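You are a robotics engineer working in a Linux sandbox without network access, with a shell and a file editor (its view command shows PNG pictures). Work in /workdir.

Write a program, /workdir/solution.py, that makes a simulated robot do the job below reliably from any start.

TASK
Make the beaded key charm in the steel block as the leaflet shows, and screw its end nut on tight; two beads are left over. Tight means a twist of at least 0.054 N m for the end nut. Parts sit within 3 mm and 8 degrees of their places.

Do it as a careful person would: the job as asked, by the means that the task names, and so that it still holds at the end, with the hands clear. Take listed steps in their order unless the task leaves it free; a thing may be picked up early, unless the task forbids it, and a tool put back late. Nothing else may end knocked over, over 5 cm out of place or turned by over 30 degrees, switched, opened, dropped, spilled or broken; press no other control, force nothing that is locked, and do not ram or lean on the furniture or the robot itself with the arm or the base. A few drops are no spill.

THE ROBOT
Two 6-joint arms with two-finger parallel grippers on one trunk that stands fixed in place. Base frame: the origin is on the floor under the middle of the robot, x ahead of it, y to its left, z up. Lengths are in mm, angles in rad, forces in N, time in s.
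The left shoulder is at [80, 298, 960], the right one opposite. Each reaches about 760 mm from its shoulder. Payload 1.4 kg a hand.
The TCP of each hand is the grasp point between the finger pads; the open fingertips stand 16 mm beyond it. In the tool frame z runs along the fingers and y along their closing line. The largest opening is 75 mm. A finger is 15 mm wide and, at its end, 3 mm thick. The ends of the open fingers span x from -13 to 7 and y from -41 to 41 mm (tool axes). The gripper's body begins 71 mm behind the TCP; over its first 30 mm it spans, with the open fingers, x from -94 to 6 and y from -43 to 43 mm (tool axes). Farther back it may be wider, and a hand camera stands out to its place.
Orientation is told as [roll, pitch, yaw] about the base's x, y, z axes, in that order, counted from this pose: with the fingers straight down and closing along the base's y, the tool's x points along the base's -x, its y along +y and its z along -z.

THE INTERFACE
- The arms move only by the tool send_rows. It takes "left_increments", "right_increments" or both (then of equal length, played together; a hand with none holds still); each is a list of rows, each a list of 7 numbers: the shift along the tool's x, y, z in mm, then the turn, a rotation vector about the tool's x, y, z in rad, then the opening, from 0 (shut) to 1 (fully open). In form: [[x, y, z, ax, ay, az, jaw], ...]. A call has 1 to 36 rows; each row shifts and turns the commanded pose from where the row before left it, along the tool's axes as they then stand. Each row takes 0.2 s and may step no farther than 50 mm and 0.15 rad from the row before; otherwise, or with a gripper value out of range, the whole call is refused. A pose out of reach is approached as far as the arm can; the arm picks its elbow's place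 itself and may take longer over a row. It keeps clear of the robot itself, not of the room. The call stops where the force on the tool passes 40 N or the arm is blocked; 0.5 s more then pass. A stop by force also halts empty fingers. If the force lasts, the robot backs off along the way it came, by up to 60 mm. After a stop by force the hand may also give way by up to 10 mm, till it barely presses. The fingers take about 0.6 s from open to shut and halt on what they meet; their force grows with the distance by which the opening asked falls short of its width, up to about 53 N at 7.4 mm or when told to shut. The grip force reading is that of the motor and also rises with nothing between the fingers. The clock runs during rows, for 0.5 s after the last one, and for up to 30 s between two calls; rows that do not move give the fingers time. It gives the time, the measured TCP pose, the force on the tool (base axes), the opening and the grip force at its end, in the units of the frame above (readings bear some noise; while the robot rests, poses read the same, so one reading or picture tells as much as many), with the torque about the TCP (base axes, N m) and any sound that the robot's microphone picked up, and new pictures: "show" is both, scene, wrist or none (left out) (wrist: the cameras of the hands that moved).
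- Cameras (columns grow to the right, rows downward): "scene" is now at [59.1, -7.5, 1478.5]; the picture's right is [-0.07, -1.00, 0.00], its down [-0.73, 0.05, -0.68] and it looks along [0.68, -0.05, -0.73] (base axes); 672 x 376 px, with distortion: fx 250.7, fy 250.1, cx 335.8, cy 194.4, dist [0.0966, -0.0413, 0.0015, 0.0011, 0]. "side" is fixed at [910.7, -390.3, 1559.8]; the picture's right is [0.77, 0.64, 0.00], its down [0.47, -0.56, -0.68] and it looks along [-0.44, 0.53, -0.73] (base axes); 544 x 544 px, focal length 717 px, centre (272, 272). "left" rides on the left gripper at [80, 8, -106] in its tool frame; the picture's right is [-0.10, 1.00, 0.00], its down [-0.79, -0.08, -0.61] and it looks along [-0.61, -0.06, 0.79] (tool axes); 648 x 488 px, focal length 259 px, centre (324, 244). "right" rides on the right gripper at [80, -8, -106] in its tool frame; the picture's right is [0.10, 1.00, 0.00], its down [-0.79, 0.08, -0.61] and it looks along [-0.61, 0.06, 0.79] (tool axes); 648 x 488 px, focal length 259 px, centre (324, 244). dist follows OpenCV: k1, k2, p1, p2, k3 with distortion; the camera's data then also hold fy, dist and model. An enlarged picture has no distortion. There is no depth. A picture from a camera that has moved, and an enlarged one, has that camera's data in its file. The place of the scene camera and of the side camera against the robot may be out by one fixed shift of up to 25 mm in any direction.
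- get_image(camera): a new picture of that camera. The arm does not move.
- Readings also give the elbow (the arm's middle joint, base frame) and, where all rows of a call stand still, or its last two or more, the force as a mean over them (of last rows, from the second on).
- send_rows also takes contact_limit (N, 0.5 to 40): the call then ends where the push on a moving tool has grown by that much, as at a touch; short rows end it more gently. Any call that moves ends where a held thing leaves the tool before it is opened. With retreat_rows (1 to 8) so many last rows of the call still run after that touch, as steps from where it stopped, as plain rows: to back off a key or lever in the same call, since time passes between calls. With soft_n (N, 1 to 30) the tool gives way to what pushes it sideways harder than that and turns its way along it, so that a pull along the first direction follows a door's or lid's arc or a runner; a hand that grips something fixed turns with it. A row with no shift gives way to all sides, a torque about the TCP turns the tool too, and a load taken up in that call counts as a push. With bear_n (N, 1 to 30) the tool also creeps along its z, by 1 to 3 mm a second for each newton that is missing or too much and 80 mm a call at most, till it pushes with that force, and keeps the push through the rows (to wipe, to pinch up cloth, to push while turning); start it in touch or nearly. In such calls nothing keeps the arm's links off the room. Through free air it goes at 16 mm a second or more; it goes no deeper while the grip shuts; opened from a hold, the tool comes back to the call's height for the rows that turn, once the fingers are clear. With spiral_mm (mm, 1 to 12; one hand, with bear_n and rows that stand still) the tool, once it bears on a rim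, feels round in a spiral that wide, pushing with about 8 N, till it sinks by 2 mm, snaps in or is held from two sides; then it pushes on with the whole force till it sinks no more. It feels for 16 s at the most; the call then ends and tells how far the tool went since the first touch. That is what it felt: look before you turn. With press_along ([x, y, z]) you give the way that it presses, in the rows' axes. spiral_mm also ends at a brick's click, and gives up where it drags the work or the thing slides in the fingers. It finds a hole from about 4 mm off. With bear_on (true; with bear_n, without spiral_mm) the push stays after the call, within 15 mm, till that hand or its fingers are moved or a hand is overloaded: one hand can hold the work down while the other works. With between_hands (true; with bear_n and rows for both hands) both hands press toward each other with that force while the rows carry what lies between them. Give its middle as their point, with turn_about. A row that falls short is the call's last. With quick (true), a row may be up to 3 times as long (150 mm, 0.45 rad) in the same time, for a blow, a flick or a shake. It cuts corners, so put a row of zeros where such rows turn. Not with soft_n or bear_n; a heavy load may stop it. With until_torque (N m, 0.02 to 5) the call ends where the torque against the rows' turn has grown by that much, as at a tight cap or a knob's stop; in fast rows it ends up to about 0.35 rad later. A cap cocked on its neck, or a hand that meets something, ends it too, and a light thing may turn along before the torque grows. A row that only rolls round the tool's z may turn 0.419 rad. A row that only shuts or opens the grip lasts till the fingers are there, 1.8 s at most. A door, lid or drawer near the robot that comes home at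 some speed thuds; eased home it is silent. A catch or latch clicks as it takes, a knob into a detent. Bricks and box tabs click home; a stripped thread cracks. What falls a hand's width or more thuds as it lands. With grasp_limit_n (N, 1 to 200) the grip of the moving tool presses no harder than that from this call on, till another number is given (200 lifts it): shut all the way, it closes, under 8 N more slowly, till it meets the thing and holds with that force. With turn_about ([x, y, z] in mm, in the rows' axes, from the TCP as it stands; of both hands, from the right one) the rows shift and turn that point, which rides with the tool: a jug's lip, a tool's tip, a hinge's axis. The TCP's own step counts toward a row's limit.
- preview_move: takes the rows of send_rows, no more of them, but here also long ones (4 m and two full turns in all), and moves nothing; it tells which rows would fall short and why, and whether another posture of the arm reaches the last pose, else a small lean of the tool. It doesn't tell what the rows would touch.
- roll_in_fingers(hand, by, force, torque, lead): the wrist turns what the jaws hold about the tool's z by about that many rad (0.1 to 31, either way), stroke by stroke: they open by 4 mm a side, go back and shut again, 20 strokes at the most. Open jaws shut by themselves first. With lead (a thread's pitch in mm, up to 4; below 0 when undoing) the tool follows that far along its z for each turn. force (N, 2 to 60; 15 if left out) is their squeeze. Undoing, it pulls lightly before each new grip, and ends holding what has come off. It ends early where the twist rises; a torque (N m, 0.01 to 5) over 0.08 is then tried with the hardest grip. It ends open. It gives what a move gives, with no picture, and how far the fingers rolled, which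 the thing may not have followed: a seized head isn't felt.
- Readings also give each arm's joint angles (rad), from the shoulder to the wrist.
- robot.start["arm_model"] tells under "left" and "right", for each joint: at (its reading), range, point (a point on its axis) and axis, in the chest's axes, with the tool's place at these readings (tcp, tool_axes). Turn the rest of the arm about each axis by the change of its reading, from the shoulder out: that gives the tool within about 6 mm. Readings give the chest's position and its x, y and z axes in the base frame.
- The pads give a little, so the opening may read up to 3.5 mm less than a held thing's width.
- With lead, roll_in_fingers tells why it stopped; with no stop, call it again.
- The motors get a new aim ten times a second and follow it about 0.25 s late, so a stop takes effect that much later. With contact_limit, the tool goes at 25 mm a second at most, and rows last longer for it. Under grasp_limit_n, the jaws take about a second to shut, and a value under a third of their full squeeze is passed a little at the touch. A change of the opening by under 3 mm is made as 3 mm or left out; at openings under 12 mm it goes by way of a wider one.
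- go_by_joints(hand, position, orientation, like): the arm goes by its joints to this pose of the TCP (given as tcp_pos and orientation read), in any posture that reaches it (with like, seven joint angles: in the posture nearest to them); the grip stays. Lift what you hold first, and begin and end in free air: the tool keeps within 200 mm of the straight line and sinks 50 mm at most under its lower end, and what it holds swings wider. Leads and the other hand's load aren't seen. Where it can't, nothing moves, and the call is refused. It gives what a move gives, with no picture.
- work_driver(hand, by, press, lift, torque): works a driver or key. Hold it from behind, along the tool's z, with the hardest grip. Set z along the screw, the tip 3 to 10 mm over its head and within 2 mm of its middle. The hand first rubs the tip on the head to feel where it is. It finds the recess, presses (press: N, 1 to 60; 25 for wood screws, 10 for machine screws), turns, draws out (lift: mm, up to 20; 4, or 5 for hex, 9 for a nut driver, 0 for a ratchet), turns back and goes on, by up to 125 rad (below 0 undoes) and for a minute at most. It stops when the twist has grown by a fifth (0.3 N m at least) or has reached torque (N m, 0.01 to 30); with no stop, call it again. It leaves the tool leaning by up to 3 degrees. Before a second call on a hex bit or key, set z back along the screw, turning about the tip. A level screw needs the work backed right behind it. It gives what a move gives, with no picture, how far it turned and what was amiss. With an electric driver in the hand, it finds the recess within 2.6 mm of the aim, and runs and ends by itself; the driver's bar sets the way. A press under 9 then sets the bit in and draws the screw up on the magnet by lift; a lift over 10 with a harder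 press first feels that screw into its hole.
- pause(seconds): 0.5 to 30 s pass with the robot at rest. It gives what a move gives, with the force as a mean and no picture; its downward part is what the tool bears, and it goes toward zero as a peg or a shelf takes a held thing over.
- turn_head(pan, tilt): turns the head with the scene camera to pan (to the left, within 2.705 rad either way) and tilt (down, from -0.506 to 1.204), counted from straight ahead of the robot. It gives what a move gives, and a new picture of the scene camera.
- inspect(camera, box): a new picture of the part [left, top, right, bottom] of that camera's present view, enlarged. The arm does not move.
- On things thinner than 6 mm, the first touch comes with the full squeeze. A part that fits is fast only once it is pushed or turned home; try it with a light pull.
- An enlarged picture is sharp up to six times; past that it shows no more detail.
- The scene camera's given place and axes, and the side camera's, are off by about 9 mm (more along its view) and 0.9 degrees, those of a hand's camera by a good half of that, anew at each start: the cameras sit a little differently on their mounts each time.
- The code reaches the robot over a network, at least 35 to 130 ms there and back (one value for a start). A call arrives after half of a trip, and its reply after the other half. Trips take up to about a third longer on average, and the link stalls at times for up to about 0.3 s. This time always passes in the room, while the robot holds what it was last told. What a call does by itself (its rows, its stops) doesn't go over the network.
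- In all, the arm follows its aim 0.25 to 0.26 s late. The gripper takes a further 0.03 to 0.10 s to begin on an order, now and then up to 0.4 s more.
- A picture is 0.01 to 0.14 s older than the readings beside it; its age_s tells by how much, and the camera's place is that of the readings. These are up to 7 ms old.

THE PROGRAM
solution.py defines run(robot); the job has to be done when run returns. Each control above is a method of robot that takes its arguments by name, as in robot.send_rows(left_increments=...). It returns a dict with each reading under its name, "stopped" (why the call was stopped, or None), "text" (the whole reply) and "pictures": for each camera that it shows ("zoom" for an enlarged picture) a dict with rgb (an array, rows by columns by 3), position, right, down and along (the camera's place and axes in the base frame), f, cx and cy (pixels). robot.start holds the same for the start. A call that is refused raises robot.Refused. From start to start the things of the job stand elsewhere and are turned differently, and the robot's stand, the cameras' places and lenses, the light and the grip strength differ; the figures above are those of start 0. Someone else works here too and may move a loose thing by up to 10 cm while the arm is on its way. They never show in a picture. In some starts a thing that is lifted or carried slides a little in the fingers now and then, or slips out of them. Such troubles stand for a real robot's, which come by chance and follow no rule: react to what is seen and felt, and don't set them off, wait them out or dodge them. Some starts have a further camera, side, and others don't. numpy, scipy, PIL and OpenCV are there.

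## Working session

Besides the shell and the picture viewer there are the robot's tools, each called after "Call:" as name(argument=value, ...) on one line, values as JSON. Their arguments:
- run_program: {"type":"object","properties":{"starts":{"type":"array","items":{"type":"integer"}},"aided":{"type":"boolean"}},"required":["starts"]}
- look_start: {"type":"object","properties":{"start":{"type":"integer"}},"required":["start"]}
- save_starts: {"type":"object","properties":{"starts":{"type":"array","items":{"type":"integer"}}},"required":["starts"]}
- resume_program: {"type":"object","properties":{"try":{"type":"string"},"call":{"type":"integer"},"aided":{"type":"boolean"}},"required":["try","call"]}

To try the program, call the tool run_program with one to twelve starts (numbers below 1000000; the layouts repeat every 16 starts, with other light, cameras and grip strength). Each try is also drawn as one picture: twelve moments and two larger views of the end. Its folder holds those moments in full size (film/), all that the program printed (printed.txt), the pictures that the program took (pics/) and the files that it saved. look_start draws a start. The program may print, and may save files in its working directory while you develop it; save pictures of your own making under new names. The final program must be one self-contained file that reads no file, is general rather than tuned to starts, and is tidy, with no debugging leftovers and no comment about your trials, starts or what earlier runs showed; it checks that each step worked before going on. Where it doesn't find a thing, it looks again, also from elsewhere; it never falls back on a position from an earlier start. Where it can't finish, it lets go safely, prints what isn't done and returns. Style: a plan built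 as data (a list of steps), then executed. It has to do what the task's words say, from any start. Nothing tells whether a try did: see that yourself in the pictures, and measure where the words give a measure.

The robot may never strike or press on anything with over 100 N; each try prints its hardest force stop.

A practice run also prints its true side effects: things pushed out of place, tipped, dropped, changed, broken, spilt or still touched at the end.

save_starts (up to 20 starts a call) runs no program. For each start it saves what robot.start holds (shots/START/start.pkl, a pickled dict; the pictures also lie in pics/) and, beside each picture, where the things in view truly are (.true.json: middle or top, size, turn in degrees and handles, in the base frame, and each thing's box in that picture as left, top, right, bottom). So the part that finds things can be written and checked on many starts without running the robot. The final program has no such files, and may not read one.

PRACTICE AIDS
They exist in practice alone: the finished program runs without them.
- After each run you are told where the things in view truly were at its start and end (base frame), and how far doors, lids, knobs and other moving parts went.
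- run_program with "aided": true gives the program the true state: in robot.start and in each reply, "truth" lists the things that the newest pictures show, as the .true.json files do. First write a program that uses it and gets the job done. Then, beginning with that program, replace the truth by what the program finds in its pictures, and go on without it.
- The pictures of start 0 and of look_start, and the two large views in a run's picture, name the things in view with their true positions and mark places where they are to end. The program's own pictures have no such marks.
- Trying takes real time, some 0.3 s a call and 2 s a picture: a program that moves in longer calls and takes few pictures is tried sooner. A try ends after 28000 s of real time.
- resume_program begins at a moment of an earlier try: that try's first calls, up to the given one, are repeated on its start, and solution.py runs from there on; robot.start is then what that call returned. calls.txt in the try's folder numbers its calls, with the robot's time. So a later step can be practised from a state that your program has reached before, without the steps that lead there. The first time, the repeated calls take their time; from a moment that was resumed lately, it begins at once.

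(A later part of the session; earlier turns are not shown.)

```bash
cd /workdir && cat src/20_vision.py
```

```text
# ---------------------------------------------------------------------------------- pictures

CHANNELS = np.array([[1 / 3, 1 / 3, 1 / 3], [0.7, -0.7, 0], [0.35, 0.35, -0.7]], np.float32)
DIRECTIONS = 24
FAINT = 0.06


def sample(image, uv):
    """The image between its pixels; zero outside it."""
    shape = uv.shape[:-1] + image.shape[2:]
    if not uv.size:
        return np.zeros(shape)
    return cv2.remap(image, uv.reshape(len(uv), -1, 2).astype(np.float32), None, cv2.INTER_LINEAR).reshape(shape)


def camera_pose(picture):
    axes = np.array([picture['right'], picture['down'], picture['along']], float).T
    left, _, right = np.linalg.svd(axes)
    return Pose(picture['position'], left @ right)


@dataclass(eq=False)
class Lens:
    """A camera without distortion: its pose, its focal length and the middle of its picture."""
    pose: Pose
    f: float
    centre: np.ndarray

    def project(self, points):
        local = self.pose.local(points)
        return self.centre + self.f * local[..., :2] / np.maximum(local[..., 2:], 1)

    def ray(self, uv):
        flat = (uv - self.centre) / self.f
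        return np.concatenate([flat, np.ones_like(flat[..., :1])], -1) @ self.pose.R.T

    def on_level(self, uv, height):
        ray = self.ray(uv)
        return self.pose.p + ray * ((height - self.pose.p[2]) / np.minimum(ray[..., 2], -1e-3))[..., None]

    def scale(self, point):
        """Pixels to the mm at that point."""
        return self.f / max(self.pose.local(point)[2], 1.0)


class View(Lens):
    """A picture with its camera, and which of its pixels are of use."""

    def __init__(self, rgb, pose, f, centre, free=None):
        super().__init__(pose, f, np.asarray(centre, float))
        self.rgb, self.free = rgb, np.ones(rgb.shape[:2], np.float32) if free is None else free

    @classmethod
    def of(cls, picture, pose):
        return cls(picture['rgb'].astype(np.float32), pose, picture['f'], [picture['cx'] - 0.5, picture['cy'] - 0.5])

    def shows(self, points):
        return sample(self.free, self.project(np.reshape(points, (-1, 3)))) > 0.5

    def without(self, solids, margin):
        """The view less the pixels that these convex things, grown by a margin in mm, take."""
        free = self.free.copy()
        for solid in solids:
            solid = solid[self.pose.local(solid)[:, 2] > 5]
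            if len(solid) > 2:
                outline = cv2.convexHull(np.round(self.project(solid)).astype(np.int32))
                cv2.fillConvexPoly(free, outline, 0)
                cv2.polylines(free, [outline], True, 0, int(2 * margin * self.scale(solid.mean(0))) + 1)
        return View(self.rgb, self.pose, self.f, self.centre, free)

    def patch(self, point, size, scale, R=None):
        """What the camera would show round a point if it faced it, or had the axes R; size in mm."""
        R = swing(self.pose.z, unit(point - self.pose.p)) @ self.pose.R if R is None else R
        pose = Pose(self.pose.p, R)
        local = pose.local(point)
        scale = min(scale, self.scale(point) * 1.3)
        width, height = (np.broadcast_to(size, 2) * scale).astype(int)
        out = View(np.zeros((height, width, 3), np.float32), pose, scale * local[2],
                   np.array([width, height]) / 2 - scale * local[:2])
        uv = self.project(pose.p + 100 * out.ray(np.stack(np.meshgrid(np.arange(width), np.arange(height)), -1)))
        blur = 0.4 * self.scale(point) / scale
        out.rgb = sample(cv2.GaussianBlur(self.rgb, (0, 0), blur) if blur > 0.5 else self.rgb, uv)
        out.free = (sample(self.free, uv) > 0.99).astype(np.float32)
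        return out

    @cached_property
    def slopes(self):
        """The picture's gradients along u and v, scaled to the height of a step; and its brightness."""
        image = cv2.GaussianBlur(self.rgb @ CHANNELS.T, (0, 0), 0.8)
        usable = cv2.erode(self.free, np.ones((5, 5)))[..., None]
        du, dv = (0.4 * usable * cv2.Sobel(image, cv2.CV_32F, *order) for order in ((1, 0), (0, 1)))
        return du, dv, cv2.GaussianBlur(image[..., 0], (0, 0), 3) + 25

    @cached_property
    def evidence(self):
        """How much each pixel speaks for an edge: [any or bright side known, direction, v, u]."""
        du, dv, level = self.slopes
        total = np.sqrt(dot(du, du) + dot(dv, dv)) + 1e-6
        crest = cv2.dilate(total, np.ones((5, 5)))
        ridge = total / (crest + FAINT * level)
        maps = np.empty((2, DIRECTIONS) + total.shape, np.float32)
        for k in range(DIRECTIONS):
            angle = 2 * np.pi * k / DIRECTIONS
            across = du * float(np.cos(angle)) + dv * float(np.sin(angle))
            strength = ridge * (norm(across) / total) ** 8
            maps[:, k] = (np.stack([strength, strength * np.sign(across[..., 0])]) - 0.2) * self.free
        return maps


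# ---------------------------------------------------------------------------------- shapes

@dataclass
class Edges:
    """Short pieces of edge. A sided one is brighter to its right; faces tell when it is in sight."""
    ends: np.ndarray
    weight: np.ndarray
    sided: np.ndarray
    faces: np.ndarray

    def __getitem__(self, index):
        return Edges(self.ends[index], self.weight[index], self.sided[index], self.faces[index])

    @staticmethod
    def along(path, faces, weight=1.0, sided=False, step=1.0):
        """The pieces of a path of points, between faces with these normals (one pair for each leg)."""
        path = np.asarray(path, float)
        lengths = norm(np.diff(path, axis=0))
        marks = np.r_[0, np.cumsum(lengths)]
        at = np.linspace(0, marks[-1], max(int(marks[-1] / step), 1) + 1)
        points = np.stack([np.interp(at, marks, column) for column in path.T], -1)
        legs = np.searchsorted(marks, (at[1:] + at[:-1]) / 2) - 1
        return Edges(np.stack([points[:-1], points[1:]], 1), np.full(len(legs), weight), np.full(len(legs), sided),
                     np.broadcast_to(faces, (len(lengths), 2, 3))[legs])

    @staticmethod
    def joined(many):
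        return Edges(*(np.concatenate([getattr(e, name) for e in many])
                       for name in ('ends', 'weight', 'sided', 'faces')))


@dataclass
class Shape:
    """What can be seen of a thing: the outlines of convex solids, stacked along z, and marks such as creases."""
    solids: list
    marks: list = field(default_factory=list)
    step: float = 1.0
    dark: bool = False

    @cached_property
    def all_marks(self):
        return Edges.joined(self.marks)

    @cached_property
    def points(self):
        return np.concatenate(self.solids or [self.all_marks.ends[:, 0]])

    def edges(self, view, pose):
        """The pieces in sight, with their middles and normals in the picture; the weight goes by length."""
        eye, found, hulls = pose.local(view.pose.p), [], []
        for solid in self.solids:
            corners = view.project(pose.place(solid))
            order = cv2.convexHull(corners.astype(np.float32), returnPoints=False)[:, 0]
            hulls.append(corners[np.r_[order, order[0]]])
            found.append(Edges.along(solid[np.r_[order, order[0]]], UP, sided=self.dark, step=self.step))
        if self.marks:
            marks = self.all_marks
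            found.append(marks[dot(marks.faces, unit(eye - marks.ends[:, :1])).min(1) > 0.12])
        edges = Edges.joined(found)
        uv = view.project(pose.place(edges.ends))
        for solid, hull in zip(self.solids, hulls) if len(hulls) > 1 else ():
            low, high, z = solid[:, 2].min(), solid[:, 2].max(), edges.ends[:, 0, 2]
            beyond = (z < low + 0.01) & (eye[2] > low) | (z > high - 0.01) & (eye[2] < high)
            inside = dot(uv.mean(1)[:, None] - hull[1:], unit(np.diff(hull, axis=0)[:, ::-1] * [1, -1])).max(1) < -1
            edges, uv = edges[~(beyond & inside)], uv[~(beyond & inside)]
        run = uv[:, 1] - uv[:, 0]
        edges.weight = edges.weight * norm(run) / view.scale(pose.p)
        return edges, uv.mean(1), unit(run[:, ::-1] * [1, -1])


def ring(radius, z, sides=32):
    """A closed polygon about the z axis, clockwise from above; radius is that of its flats."""
    angle = -2 * np.pi * (np.arange(sides + 1) + 0.5) / sides
    reach = radius / np.cos(np.pi / sides) if sides < 16 else radius
    return np.stack([reach * np.cos(angle), reach * np.sin(angle), np.full(sides + 1, z)], -1)


def rectangle(length, width, z):
    return ring(0.5, z, 4) * [length, width, 1]


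def prism(length, width, low, high):
    return np.concatenate([rectangle(length, width, low), rectangle(length, width, high)])


def lathe(profile, sides=32):
    return np.concatenate([ring(radius, z, sides) for radius, z in profile])


def creases(rings, weight, step=1.0):
    """The creases of a solid that is made of these rings, from the bottom up, and has flat ends."""
    rings = np.array(rings)
    walls = unit(np.cross(np.diff(rings, axis=0)[:, :-1], np.diff(rings, axis=1)[:-1]))
    caps = np.broadcast_to(UP, walls.shape[1:])[None]
    normals = np.concatenate([-caps, walls, caps])
    marks = [Edges.along(path, np.stack(normals[k:k + 2], 1), weight, step=step) for k, path in enumerate(rings)]
    if walls.shape[1] < 16:
        marks += [Edges.along(rings[:, k], walls[:, [k - 1, k]], weight, step=step) for k in range(walls.shape[1])]
    return marks


def mouth(path, end, weight=1.5, step=0.7):
    """The rim of a dark opening in the upper (end 1) or lower (-1) face."""
    return Edges.along(path[::end], end * UP, weight, True, step)


# ---------------------------------------------------------------------------------- finding and fitting

def search(view, shape, poses, reach):
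    """Slides the shape over the picture by up to reach mm (or so far across and so far down), in each of the poses.

    Gives the best score for each, and the poses shifted to where they had it.
    """
    pixels = (np.broadcast_to(reach, 2) * view.scale(poses.p[0])).astype(int)
    padded = np.pad(view.evidence, [(0, 0), (0, 0)] + [(n + 1, n + 1) for n in pixels[::-1]])
    windows = sliding_window_view(padded, 2 * pixels[::-1] + 1, axis=(2, 3))
    limit = np.array(windows.shape[3:1:-1]) - 1
    scores, shifts = np.zeros(len(poses)), np.zeros((len(poses), 3))
    for k in range(len(poses)):
        edges, uv, normal = shape.edges(view, poses[k])
        u, v = np.clip(np.round(uv).astype(int) + 1, 0, limit).T
        direction = np.round(heading(normal) * DIRECTIONS / (2 * np.pi)).astype(int) % DIRECTIONS
        total = np.tensordot(edges.weight.astype(np.float32), windows[edges.sided.astype(int), direction, v, u], 1)
        _, scores[k], _, where = cv2.minMaxLoc(total)
        shifts[k, :2] = (np.array(where) - pixels) / view.scale(poses.p[k])
    return scores, poses.moved(shifts @ view.pose.R.T)


@dataclass
class Match:
    """Points of a shape and the picture's edges that they belong on."""
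    lens: Lens
    points: np.ndarray
    targets: np.ndarray
    normals: np.ndarray
    weight: np.ndarray
    length: float

    def misses(self, pose):
        return dot(self.lens.project(pose.place(self.points)) - self.targets, self.normals)

    def support(self, pose):
        """The length of edge, in mm, that the picture bears out."""
        return (self.weight * np.exp(-0.5 * self.misses(pose) ** 2)).sum()


def match(view, shape, pose, reach):
    """For each piece of the shape's edges, the likeliest edge in the picture within reach pixels."""
    edges, uv, normal = shape.edges(view, pose)
    steps = np.arange(-reach - 1, reach + 1.1, 0.5)
    line = uv[:, None] + steps[:, None] * normal[:, None]
    du, dv, level = (sample(image, line) for image in view.slopes)
    across = du * normal[:, None, :1] + dv * normal[:, None, 1:]
    strength = norm(across)
    merit = strength / (strength + FAINT * level + 1e-6) * (strength ** 2 / (dot(du, du) + dot(dv, dv) + 1e-6)) ** 4
    merit[edges.sided[:, None] & (across[..., 0] < 0)] = 0
    before, here, after = strength[:, :-2], strength[:, 1:-1], strength[:, 2:]
    merit = merit[:, 1:-1] * ((here >= before) & (here > after))
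    best = np.arange(len(uv)), (merit * np.exp(-0.5 * (steps[1:-1] / reach) ** 2)).argmax(1)
    offset = steps[1:-1][best[1]] + 0.25 * ((after - before) / np.maximum(2 * here - before - after, 1e-6))[best]
    return Match(Lens(view.pose, view.f, view.centre), edges.ends.mean(1), uv + offset[:, None] * normal, normal,
                 edges.weight * merit[best], (edges.weight * sample(view.free, uv)).sum())


def solve(misses, weight, x, spread, noise, rounds=3):
    """Robust least squares in x, which is expected near 0 with the given spread."""
    for _ in range(rounds):
        error = misses(x)
        slope = np.stack([misses(x + 1e-4 * s * e) - error for s, e in zip(spread, np.eye(len(x)))], 1) / 1e-4
        step = np.zeros(len(x))
        for _ in range(4):
            trust = weight / (noise ** 2 + (error + slope @ step) ** 2)
            step = -np.linalg.solve(slope.T @ (trust[:, None] * slope) + np.eye(len(x)),
                                    slope.T @ (trust * error) + x / spread)
        x = x + step * spread
    return x


def fit(sights, poses, spread, reaches=(6, 4, 2.5, 1.5)):
    """Draws shapes onto the edges of pictures. sights are pairs of view and shape; poses(x) has a pose for each."""
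    spread = np.asarray(spread, float)
    x = np.zeros(len(spread))
    for reach in reaches:
        matches = [match(view, shape, pose, reach) for (view, shape), pose in zip(sights, poses(x))]
        weight = np.concatenate([m.weight / (4 * shape.step) for m, (_, shape) in zip(matches, sights)])
        x = solve(lambda x: np.concatenate([m.misses(pose) for m, pose in zip(matches, poses(x))]),
                  weight, x, spread, reach / 3, rounds=1)
    return x, matches


@dataclass
class Seen:
    """A thing as several views show it: its pose in each, and the share of its edges that each bears out."""
    views: list
    poses: Pose
    quality: np.ndarray
    score: float

    @property
    def sights(self):
        return unit(self.poses.p - np.array([view.pose.p for view in self.views]))


def observe(views, shape, guesses, reach, freedom=0.12, tries=4):
    """Finds a shape, turned alike in all views, within reach mm of one of the guessed poses.

    reach is one number, or for each view so far across and so far down.
    """
    points = guesses[::max(len(guesses) // 20, 1)].place(shape.points).reshape(-1, 3)
    middle = (points.min(0) + points.max(0)) / 2
    size = 2 * (norm(points - middle).max() + np.max(reach) + 3)
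    fine = [view.patch(middle, size, 6) for view in views]
    found = [search(view.patch(middle, size, 2.5), shape, guesses, its_reach)
             for view, its_reach in zip(fine, np.broadcast_to(reach, (len(views), 2)))]
    totals = sum(scores for scores, _ in found)
    results = []
    for _ in range(min(tries, len(guesses))):
        best = totals.argmax()
        totals[np.einsum('kij,ij->k', guesses.R, guesses.R[best]) > 1 + 2 * np.cos(2 * freedom)] -= 1e3
        start = Pose([poses.p[best] for _, poses in found], guesses.R[best])
        axes = np.array([view.pose.R for view in fine])

        def poses(x):
            return Pose(start.p + rotate(axes, x[3:].reshape(-1, 3)), turn(x[:3]) @ start.R)

        x, matches = fit([(view, shape) for view in fine], poses, np.r_[[freedom] * 3, [2, 2, 3] * len(views)])
        support = np.array([m.support(pose) for m, pose in zip(matches, poses(x))])
        length = np.array([m.length for m in matches])
        results.append(Seen(fine, poses(x), support / np.maximum(length, 20), (support - 0.2 * length).sum()))
    return max(results, key=lambda seen: seen.score)


def fuse(points, directions, along, across):
    """The likeliest place, from points that are each known to within along in their direction and across else."""
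    outer = directions[:, :, None] * directions[:, None, :]
    trust = outer / np.reshape(along, (-1, 1, 1)) ** 2 + (EYE - outer) / np.reshape(across, (-1, 1, 1)) ** 2
    return np.linalg.solve(trust.sum(0), rotate(trust, points).sum(0))


def triangulate(points, sights):
    """Where two lines of sight through these points cross as seen from above, and how high each is there."""
    ahead = np.linalg.solve(sights[:, :2].T * [1, -1], (points[1] - points[0])[:2])
    crossing = points + ahead[:, None] * sights
    return crossing[0, :2], crossing[:, 2]
```

```bash
cd /workdir && cat src/90_job.py
```

```text
# ---------------------------------------------------------------------------------- the job

TABLE_MIDDLE = np.array([540.0, 20.0, TABLE])
NEAR_TILES = [(x, y, 0) for x in (75, -100) for y in (270, 0, -270)]
FAR_TILES = [(x, y, 0) for x, side in ((75, 530), (-100, 530), (220, 300), (-235, 135), (-235, 400))
             for y in (side, -side)]
BEAD_GRIP, NUT_GRIP, BAR_GRIP = 14.0, 22.0, 45.0
TIGHT = 0.13
# How far from where it is expected a held part or its place is sought.
NEAR, FAR = 6.5, 12.0


class Job:
    def __init__(self, robot):
        self.robot, self.room, self.head = robot, Room(), Head(robot)
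        self.arms = [Arm(robot, side, self.room) for side in SIDES]
        self.arms[0].other, self.arms[1].other = self.arms[::-1]
        self.first_overview, self.offered = None, False

    @property
    def holder(self):
        return next((arm for arm in self.arms if arm.held), None)

    def park(self):
        for arm in sorted(self.arms, key=lambda arm: -SIDES[arm.side] * arm.tool.p[1]):
            arm.park()

    # ------------------------------------------------------------------ finding things

    def overview(self):
        """A head picture of the table with the block and the boards in it."""
        for pan, tilt, width in ((0.0, 1.0, 1.25), (0.15, 0.9, 1.7), (-0.15, 1.1, 1.7)):
            self.head.aim(pan, tilt)
            view = self.head.photo(TABLE_MIDDLE + [30, 0, 0], width)
            found = find_landmarks(view, TABLE_MIDDLE, self.room.block.p if self.room.landmarks else None)
            if found:
                return view, found
        raise Trouble('the block and the boards are not to be seen')

    def tiles(self, offsets):
        return [self.head.photo(self.room.block.p + offset, 0.42) for offset in offsets]

    def calibrate(self):
        """Measures the head camera and both arms against the block and the boards."""
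        room, head = self.room, self.head
        self.park()
        overview, found = self.overview()
        from_head = [Sighting(None, None, head.given, [edges for *_, edges in found])]
        room.landmarks, head.error, *_ = adjust(from_head, [landmark[:2] for landmark in found], {})
        from_head += [Sighting(None, None, head.given, fit_landmarks(view, room.landmarks, (5, 3, 2))[0])
                      for view in self.tiles(NEAR_TILES)]
        room.landmarks, head.error, *_ = adjust(from_head, room.landmarks, {})
        overview.pose = head.given.nudged(head.error)
        room.leaflet = find_leaflet(overview, room.block)

        shots = []
        for arm in self.arms:
            for q in stations(arm):
                reply = arm.travel(arm.calibration.tool(q), FULL_OPENING, show='wrist')
                shots.append((arm.side, arm.q, reply['pictures'][arm.side]))
            arm.park()
        fitted = {arm.side: Calibration(arm.side, find_eye([p for side, _, p in shots if side == arm.side],
                                                           arm.calibration.eye)) for arm in self.arms}
        for matcher in (register, lambda view, landmarks: fit_landmarks(view, landmarks, (4, 2.5, 1.5))):
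            from_hands = [Sighting(side, q, None, matcher(beyond_fingers(p, fitted[side].camera(q)), room.landmarks)[0])
                          for side, q, p in shots]
            room.landmarks, head.error, fitted, agreement = adjust(from_hands + from_head, room.landmarks, fitted)
        for arm in self.arms:
            own = [(q, p, share) for (side, q, p), share in zip(shots, agreement) if side == arm.side]
            if sum(share > 4 for *_, share in own) < len(own) - 1:
                raise Trouble(f'the pictures of the {arm.side} hand do not agree')
            arm.calibration = fitted[arm.side]
            arm.grey = room.grey([beyond_fingers(p, arm.calibration.camera(q)) for q, p, _ in own])
        overview.pose = head.given.nudged(head.error)
        self.first_overview = overview

    def survey(self, thorough=False):
        """Finds all parts that are not yet in place. A thorough survey also looks farther out, and with both hands."""
        room = self.room
        self.park()
        overview, found = self.overview()
        room.update_landmarks([landmark[:2] for landmark in found])
        room.leaflet = find_leaflet(overview, room.block)
        grey = room.grey([overview])
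        looks = [(view, grey) for view in self.tiles(NEAR_TILES + FAR_TILES * thorough)]
        for arm in self.arms * thorough:
            point = room.block.p + [30, 50 * SIDES[arm.side], 0]
            arm.travel(viewpoint(arm, point, hand(-SIDES[arm.side] * rad(60), rad(35))[:, 2], 0, 55, arm.q, (310, 350)))
            looks.append((arm.photo(around(point, 100)), arm.grey))
            arm.park()
        kinds = CHARM[len(room.stack) + bool(self.holder):] + LEFT_OVER
        room.parts = self.find_bar(overview, [view for view, _ in looks]) if BAR in kinds else []
        kinds = [kind for kind in kinds if kind is not BAR]
        spots = [spot for view, its_grey in looks
                 for spot in find_spots(view.without(room.backdrop(), 2), its_grey, room, kinds)]
        found, room.strays = identify(spots, kinds, room, 0.3 if thorough else 0.42)
        room.parts += [Part(spot.kind, spot.pose) for spot in found]

    def find_bar(self, overview, tiles):
        """The bar, standing or else lying, as a list of one part or of none."""
        room = self.room
        pose = find_standing_bar(tiles, [board for _, board in room.landmarks[1:]])
        if pose is not None:
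            room.stand = pose
            return [Part(BAR, pose)]
        pose = find_fallen_bar(overview, self.first_overview, room.block.p)
        if pose is None:
            return []
        view = self.head.photo(pose.at(BAR.middle), 0.3)
        yaws, spins = np.degrees(heading(pose.z)) + np.arange(-2, 3), (0, 45, 90, 135)
        guesses = [Pose(pose.at(BAR.middle), lying(*grid(yaws + end, spins))) @ Pose(-BAR.middle) for end in (0, 180)]
        seen = max((observe([view], BAR.shape, some, 15, 0.03, 1) for some in guesses), key=lambda seen: seen.score)
        pose = seen.poses[0]
        collar, tip = room.on_ground(view, view.project(pose.place(np.outer([0, ROD], UP))), np.array([8, 2]))
        return [Part(BAR, Pose(collar, swing(pose.z, unit(tip - collar)) @ pose.R))] * bool(seen.quality[0] > 0.2)

    def locate(self, kind):
        """The parts of a kind that lie about. None may be missing once one has been offered to the rod."""
        needed = CHARM[len(self.room.stack):].count(kind) if self.offered else 1
        for last in (False, True):
            parts = [part for part in self.room.parts if part.kind is kind]
            if len(parts) >= needed:
                return parts
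            if not last:
                self.survey(thorough=True)
        self.room.doubts.clear()
        raise Trouble(f'the {kind.name} is not to be found')

    def examine(self, arm, part, views):
        """Takes a close look at a part, to go with the views so far, and corrects its pose. Gives how it is seen."""
        kind, pose, reach = part.kind, part.pose, 7 if views or part.studied else 14
        shape, turns = kind.shape, pose.R[None] if part.studied else kind.turns
        if part.standing:
            shape, turns = STANDING_BAR, swing(pose.z, directions(2, 6)) @ pose.R
        elif kind is BAR:
            spins = about(2, rad([0, 45, 90, 135]))
            turns = (pose.R @ swing(UP, directions(2.5, 10))[:, None] @ spins).reshape(-1, 3, 3)
        points = pose.place(kind.points)
        views = views + [arm.photo(np.concatenate([points + shift for shift in around(0, reach + 4)]))]
        seen = observe(views, shape, Pose(pose.p, turns), reach, 0.04 if kind is BAR else 0.12)
        if seen.quality.mean() < 0.24 or seen.quality.min() < 0.12 or not arm.sees_colour(kind, seen):
            self.room.doubts.append((kind, pose.p, 1.0))
            raise Trouble(f'the {kind.name} is not where it was seen')
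        part.pose = self.room.grounded(kind, seen, 4)
        return seen

    def look_at(self, part, angle, views):
        """Examines a part with the nearer hand, from a side so many degrees round it."""
        arm = min(self.arms, key=lambda arm: norm(part.middle - arm_base(arm.side)))
        sight = hand(heading(part.middle - arm_base(arm.side)) + rad(angle), rad(48))[:, 2]
        arm.travel(viewpoint(arm, part.middle, sight, 0, 42, arm.q))
        return self.examine(arm, part, views)

    def study(self, part):
        """Looks for the hole of a rounded part, from up to three sides; it is not where it would have been seen."""
        kind, views, turns = part.kind, [], part.kind.turns
        part.studied = False
        for angle in (0, 100, -100):
            seen = self.look_at(part, angle, views)
            views, axes = seen.views, find_hole(kind, seen.views[-1], seen.poses.p[-1])
            if axes is not None:
                turns = axes[None]
                break
            facing = dot(turns[..., 2], seen.sights[-1])
            turns = turns[(facing if kind.one_way else np.abs(facing)) < 0.55]
        if not len(turns):
            raise Trouble(f'the {kind.name} shows no hole')
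        part.pose = self.room.grounded(kind, observe(views, kind.shape, Pose(part.pose.p, turns), 7), 4)
        part.studied = True

    # ------------------------------------------------------------------ taking parts

    def shove(self, part):
        """Pushes a part into the open with shut fingers."""
        arm, tool, push = best_shove(self.arms, part)
        arm.open(2)
        arm.travel(tool.moved(35 * UP))
        arm.settle(tool.moved(20 * UP), 1.8)
        if arm.creep(tool, -UP, 6) < 3:
            arm.move(tool.moved(push), pace=0.1)
        arm.shift(40 * UP)

    def choose_grip(self, arms, parts, like=None):
        """The best grip for these arms. A part that neither hand can close on is pushed away, to be found afresh."""
        grip = best_grip(arms, parts, like)
        if grip is None:
            self.room.doubts.append((parts[0].kind, parts[0].pose.p, 0.15))
            if best_grip(self.arms, parts) is None:
                self.shove(parts[0])
            raise Trouble(f'the {parts[0].kind.name} could not be taken as it lay')
        return grip

    def pick_up(self, kind):
        parts = self.locate(kind)
        if kind.rounded:
            self.study(parts[0])
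        elif best_grip(self.arms, parts) is None:
            self.look_at(parts[0], 0, [])
        grip = self.choose_grip(self.arms, parts)
        arm, part, hover = grip.arm, grip.part, grip.before(65)
        arm.jaw = grip.opening
        sight = unit(part.middle - (hover @ arm.calibration.eye).p)
        arm.travel(viewpoint(arm, part.middle, sight, 32, 50, arm.calibration.joints(hover)))
        seen = self.examine(arm, part, [])
        grip = self.choose_grip([arm], [part], grip)
        for _ in range(3):
            arm.travel(grip.before(65), grip.opening)
            seen = self.examine(arm, part, seen.views[-1:])
            grip = self.choose_grip([arm], [part], grip)
            if norm(turn_of(grip.tool.R @ arm.tool.R.T)) < 0.5:
                break
        arm.travel(grip.before(26), grip.opening)
        arm.settle(grip.before(16), 1.8)
        arrived = arm.creep(grip.tool, grip.way, 6) < 3
        if arrived:
            arm.ease(grip.way)
            arm.close(BAR_GRIP if kind is BAR else BEAD_GRIP)
        if not arrived or not arm.grips(kind) or not 4 < grip.opening - arm.opening < 21:
            arm.open(grip.opening)
            arm.move(grip.before(45))
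            self.room.doubts.append((kind, part.pose.p, 0.15))
            raise Trouble(f'the fingers missed the {kind.name}')
        self.room.parts.remove(part)
        self.offered = False
        hold = arm.tool.inverse() @ part.pose
        arm.held = Part(kind, hold.moved(-arm.tool.local(part.middle) * EYE[1]), taken_at=arm.tool)
        arm.move(grip.before(20), grip.before(45))
        if kind.slack:
            arm.shift(kind.slack * UP)

    def put_down(self, arm, tool):
        part = arm.held
        arm.travel(tool.moved(22 * UP))
        arm.creep(tool, -UP, 7)
        pose = self.room.resting(part.kind, arm.load)
        arm.open(arm.opening + 13)
        self.room.parts.append(Part(part.kind, pose))
        arm.move(tool.moved(50 * UP))

    def take(self, kind):
        """Gets a part into a hand so that it can be put in its place; it may have to be laid down and taken anew."""
        prospect.cache_clear()
        for _ in range(4):
            if not self.holder:
                self.pick_up(kind)
            arm = self.holder
            direct = deliveries(arm, kind, arm.held.pose[None])[1].min() + 100 * (arm.held.mishaps > 1)
            if direct < RELAY_COST + 1:
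                return arm
            (onward,), (tool,) = set_down(arm, kind, arm.held.pose[None])
            if direct < RELAY_COST + onward + 1:
                return arm
            if tool is None:
                break
            self.put_down(arm, tool)
        raise Trouble(f'the {kind.name} cannot be brought upright')

    # ------------------------------------------------------------------ putting parts in place

    def find_slide(self, arm):
        """Sees how far the held bar has slid in the fingers, and takes note of that."""
        load = arm.load
        slide, spin = grid(np.arange(-21, BAR.slack + 2, 3), rad(np.arange(0, 180, 22.5)))
        guesses = load @ Pose(-slide[:, None] * UP, about(2, spin))
        view = arm.photo(np.concatenate([around(guesses.p[end], 25) for end in (0, -1)]))
        seen = observe([view], BAR_FOOT, guesses, 4, 0.08, 3)
        if seen.quality[0] < 0.3:
            raise Trouble('the bar is not made out in the fingers')
        slide = dot(load.p - seen.poses.p[0], load.z)
        arm.held.pose = arm.held.pose @ Pose(-slide * UP)
        return slide

    def find_held(self, arm, views, reach):
        """Corrects how the part lies in the fingers. Gives how both hands' views show it, and by how much elsewhere."""
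        kind, load = arm.held.kind, arm.load.moved(-arm.held.middle[1] * arm.tool.R[:, 1])
        tilts = {BAR: np.arange(-20, 21, 5), NUT: np.arange(-30, 31, 10)}.get(kind, np.arange(-60, 61, 15))
        spins = np.arange(-84, 90, 7) if kind is BAR else np.arange(0, 60, 15) if kind.faceted else [0]
        tilt, spin = grid(rad(tilts), rad(spins))
        tilted = load.turned(turn(tilt[:, None] * arm.tool.R[:, 1]), arm.tool.at(HOLD))
        guesses = tilted @ Pose(np.zeros(3), about(2, spin))
        reaches = [(reach, reach) if kind is BAR else (1.5, 7), (reach, reach)]
        seen = observe(views, BAR_FOOT if kind is BAR else kind.shape, guesses, reaches, 0.08, 3)
        if seen.quality.mean() < 0.25 or seen.quality.min() < 0.1:
            raise Trouble(f'the {kind.name} is not made out from both hands')
        centre, axes = fuse(seen.poses.p, seen.sights, [3, 6], [0.2, 2]), seen.poses.R[0]
        if kind.rounded:
            change = swing(load.z, axes[:, 2])
            axes = turn(turn_of(change) * np.clip(norm(turn_of(change)) / rad(24), 0, 1)) @ load.R
        arm.held.pose = arm.tool.inverse() @ Pose(centre, axes)
        return seen, seen.poses.p - centre

    def find_target(self, view, target, offset, reach, hidden):
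        """Where a view that shows things shifted by offset has the slot or the rod's tip, which a part may hide."""
        room = self.room
        ribbed = room.stack and not hidden and ROD - room.filled > 25
        shape = room.rod_top() if room.stack else OPEN_SLOT
        axes = swing(UP, unit(target - room.seat.p)) if hidden else room.seat.R
        for tip in find_thread(view, target + offset, reach) if ribbed else [target + offset]:
            seen = observe([view], shape, Pose(tip[None], axes), 1 if ribbed else reach, 0.025, 1)
            right = unit(np.cross(seen.sights[0], UP))
            if seen.quality[0] > 0.2:
                return tip + right * dot(seen.poses.p[0] - tip, right) if ribbed else seen.poses.p[0]
        raise Trouble(f'the {"rod" if room.stack else "slot"} is not made out from both hands')

    def compare(self, arm, target, reach, hidden=False):
        """Measures the held part against the slot or the rod's tip, from both hands; gives where that target is."""
        points = np.concatenate([around(arm.load.p, 14 + reach), around(target, 10 + reach),
                                 around(target - 30 * UP, 14)])
        views = [arm.photo(points), arm.other.photo(points)]
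        seen, offsets = self.find_held(arm, views, max(reach, 6))
        views = [view.without([pose.place(arm.held.kind.points)], 0.5) for view, pose in zip(views, seen.poses)]
        found = np.array([self.find_target(view, target, offset, reach, hidden)
                          for view, offset in zip(views, offsets)])
        place, heights = triangulate(found - offsets, unit(found - [view.pose.p for view in views]))
        if np.ptp(heights) > reach / 2 and not hidden:
            raise Trouble(f'the hands do not agree on the place for the {arm.held.kind.name}')
        return np.r_[place, heights.mean()]

    def bring(self, arm):
        """Takes the held part to over its place, and the other hand to where its camera sees both. Gives that place."""
        kind, observer = arm.held.kind, arm.other
        tools, costs = deliveries(arm, kind, arm.held.pose[None])
        over = tools[0, costs[0].argmin()]
        if (over @ arm.held.pose).z[2] < 0:
            arm.held.pose = arm.held.pose @ FLIP
        self.offered = True
        arm.travel(over)
        if kind.slack:
            arm.shift((self.find_slide(arm) - kind.slack) * UP)
        target = self.room.seat.p + ROD * UP * (kind is not BAR)
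        angle, slope = (80, 33) if kind is BAR else (138, 14)
        observer.travel(viewpoint(observer, target, unit(target - arm.camera.p), angle, slope, observer.q))
        return target

    def line_up(self, arm, target, reach):
        """Holds the part just over its place. Gives that place, the tool's pose as the part enters, and the way in."""
        kind, seat = arm.held.kind, self.room.seat
        for _ in range(8):
            try:
                target, reach = self.compare(arm, target, reach), NEAR
            except Trouble:
                if reach == FAR:
                    raise
                arm.shift(8 * UP)
                reach = FAR
                continue
            way = -UP if kind is BAR else unit(seat.p - target)
            axes = swing(arm.load.z, -way) @ arm.load.R
            if kind is BAR:
                axes = seat.R @ about(2, np.pi * (dot(axes[:, 0], seat.R[:, 0]) < 0))
            entry = Pose(target - low_end(kind) * way, axes) @ arm.held.pose.inverse()
            off, askew = entry.p - arm.tool.p, norm(turn_of(entry.R @ arm.tool.R.T))
            if askew > rad(40):
                raise Trouble(f'the {kind.name} lies wrongly in the fingers')
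            if norm(np.cross(off, way)) < 3 and dot(off, way) < 14 and askew < rad(4):
                return target, entry, way
            arm.settle(entry.moved(-9 * way), 1.8)
        raise Trouble(f'the {kind.name} cannot be lined up')

    def insert(self, kind, push):
        """Takes a part and lines it up until push, which tells whether it has gone in, succeeds. Gives the arm."""
        arm = self.take(kind)
        target = self.bring(arm)
        for reach in (FAR, NEAR, NEAR):
            target, entry, way = self.line_up(arm, target, reach)
            if push(arm, entry, way):
                return arm
            arm.move(entry.moved(-9 * way), pace=0.4)
        raise Trouble(f'the {kind.name} does not go in its place')

    def on_rod(self, arm, entry, way):
        """Looks whether the rod runs into the held part, which has gone from its entry along the way."""
        tip = (entry @ arm.held.pose).p + low_end(arm.held.kind) * way
        tip = tip + np.cross(way, np.cross(arm.load.p - tip, way))
        try:
            return norm(np.cross(self.compare(arm, tip, 3, hidden=True) - arm.load.p, way)) < 2.2
        except Trouble:
            return False

    def push_bar(self, arm, entry, way):
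        home = entry.moved((TAB + 1) * way)
        left = arm.creep(home, way, 3.5, guided=TAB)
        for radius, twist in ((1.5, 2), (2.5, 4), (3, 7)):
            if left > 3.5:
                arm.circle(radius, twist)
                left = arm.creep(home, way, 3.5, guided=2 * TAB)
        return left <= 3.5

    def push_bead(self, arm, entry, way):
        """Slides a bead over the rod's tip and on, as far down as the fingers can follow."""
        room = self.room
        free = ROD - room.filled
        depths = np.arange(6, max(min(free - 4, 25), free - 25) + 0.1, 1)
        q = arm.calibration.joints(entry.moved(depths[:, None] * way))
        usable = joint_room(q) > 0.03
        usable[usable] = arm.clearance(q[usable], room.ground() + room.obstacles(), arm.opening + 16) > 1.5
        depth = depths[max(np.cumprod(usable).sum() - 1, 0)]
        first = min(depth, 11)
        if arm.creep(entry.moved(first * way), way, 3.5, guided=first) > 2.5 or not self.on_rod(arm, entry, way):
            return False
        arm.creep(entry.moved(depth * way), way, 15, guided=depth)
        return True

    def push_nut(self, arm, entry, way):
        """Presses the nut on the rod's tip, where its thread takes. In doubt, a light pull shows whether it has."""
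        home, arm.held.caught = entry.moved(5 * way), True
        arm.creep(entry.moved(2.3 * way), way, 2.5, guided=2.3)
        if arm.creep(home, way, 2.5, guided=5, press=4) <= 3.5 and self.on_rod(arm, entry, way):
            return True
        before = self.find_beads(arm.other)[1]
        held_back = arm.creep(arm.tool.moved(-6.5 * way), -way, 3, guided=7, press=14) > 3
        arm.held.caught = held_back or (self.find_beads(arm.other)[1].poses.p - before.poses.p)[0, 2] > 2.5
        if arm.held.caught:
            arm.creep(home, way, 2.5, guided=12, press=4)
        return arm.held.caught

    def seat_bar(self):
        self.insert(BAR, self.push_bar).release()

    def thread(self, kind):
        self.insert(kind, self.push_bead).release()

    def start_nut(self):
        arm = self.insert(NUT, self.push_nut)
        arm.other.park()
        self.turn_nut(arm, arm.load.p, FIRST_TURN)
        arm.release()

    def turn_nut(self, arm, nut, angle, **options):
        start = arm.target
        angles = np.linspace(0, -angle, int(abs(angle) / 0.12) + 2)[1:]
        return arm.move(*[start.turned(about(2, a), nut) for a in angles], still=0, **options)

    def in_place(self, kind):
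        """Looks whether a part has got to its place, and if so takes note of that."""
        if not self.offered or self.holder:
            return False
        pose = self.room.place_of(kind)
        guesses = pose @ Pose(np.zeros(3), about(2, rad(np.arange(0, 60, 15) if kind.faceted else [0])))
        for arm in sorted(self.arms, key=lambda arm: norm(arm.tool.p - pose.p)):
            if not arm.faces(pose.p):
                arm.travel(viewpoint(arm, pose.p, unit(pose.p - arm_base(arm.side)), 30, 25, arm.q))
            view = arm.photo(around(pose.p, 28))
            seen = observe([view], SEATED_BAR if kind is BAR else kind.shape, guesses, 7, 0.03, 1)
            if seen.quality[0] > 0.25 and abs(seen.poses.p[0, 2] - pose.p[2]) < 4 and arm.sees_colour(kind, seen):
                self.room.stack.append(kind)
                self.offered = False
                for each in self.arms:
                    each.failures.clear()
                return True
        return False

    def find_beads(self, arm):
        """A hand's view of the upper end of the rod, and how it shows the beads there."""
        tip = self.room.seat.moved(ROD * UP)
        view = arm.photo(around(tip.p - 3 * UP, 36))
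        return view, observe([view], self.room.rod_top(), tip[None], 9, 0.02, 1)

    def find_nut(self, arm):
        """Where a hand's camera shows the nut, and how far the nut still has to sink."""
        room, pose = self.room, self.room.place_of(NUT)
        view, beads = self.find_beads(arm)
        nut = observe([view], NUT.shape, beads.poses.moved(NUT_ENDS * UP + THREAD_TURNS * PITCH / 2 * UP), 4, 0.03, 1)
        if min(*beads.quality, *nut.quality) < 0.2:
            room.stack.remove(NUT)
            self.offered = True
            raise Setback('the nut is not seen on the rod')
        rise = np.diff([sight[2] / norm(sight[:2]) for sight in (*beads.sights, *nut.sights)])[0]
        return nut.poses.p[0], rise * norm((pose.p - view.pose.p)[:2]) - NUT_ENDS

    def tighten(self):
        """Turns the nut stroke by stroke until its twist stops two strokes in a row, and sees that it is down."""
        place = self.room.place_of(NUT).p
        arm, start, angle = max(((arm, *stroke(arm, place)) for arm in self.arms), key=lambda option: option[2])
        if angle < rad(30):
            raise Trouble('no hand can turn the nut')
        arm.other.park()
        arm.travel(start.moved(-40 * start.z), 32)
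        nut, to_sink = self.find_nut(arm)
        start = start.moved(nut - place)
        turned, stops = 0.0, 0
        while stops < 2:
            if turned > 2 * np.pi * (THREAD_TURNS + 2):
                raise Trouble('the nut does not get tight')
            arm.settle(start.moved(-min(turned / (2 * np.pi) * PITCH, max(to_sink, 0)) * UP), 1.6)
            arm.close(NUT_GRIP)
            if abs(arm.opening - NUT.width) > 3.5:
                raise Trouble('the fingers missed the nut')
            before = arm.tool
            reply = self.turn_nut(arm, nut, angle, until_torque=TIGHT)
            done = -turn_of(arm.tool.R @ before.R.T)[2]
            turned += done
            stops = stops + 1 if reply['stopped'] else 0
            arm.open(32)
            self.turn_nut(arm, nut, -done)
        arm.move(start.moved(-40 * start.z))
        if self.find_nut(arm)[1] > 1.5:
            raise Trouble('the nut is not yet down')

    # ------------------------------------------------------------------ after trouble

    def clear_out(self):
        """Takes the hands away from where they are, an empty one first; one that is hemmed in waits for the other."""
        for arm in sorted(self.arms, key=lambda arm: bool(arm.held)) * 2:
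            if not arm.parked:
                with suppress(Trouble):
                    arm.back_off()
                    arm.park()

    def regroup(self):
        """Makes the next attempt begin with a new survey, and go about it from other poses."""
        for arm in self.arms:
            if arm.held:
                arm.held.mishaps += 1
            if not arm.parked:
                arm.failures.append(arm.tool)
        self.clear_out()
        if self.room.parts or self.room.stack:
            self.survey()

    def let_go(self):
        """Puts what is held back where it was taken, and takes the hands away."""
        self.clear_out()
        if self.holder:
            self.put_down(self.holder, self.holder.held.taken_at)
        self.park()
```

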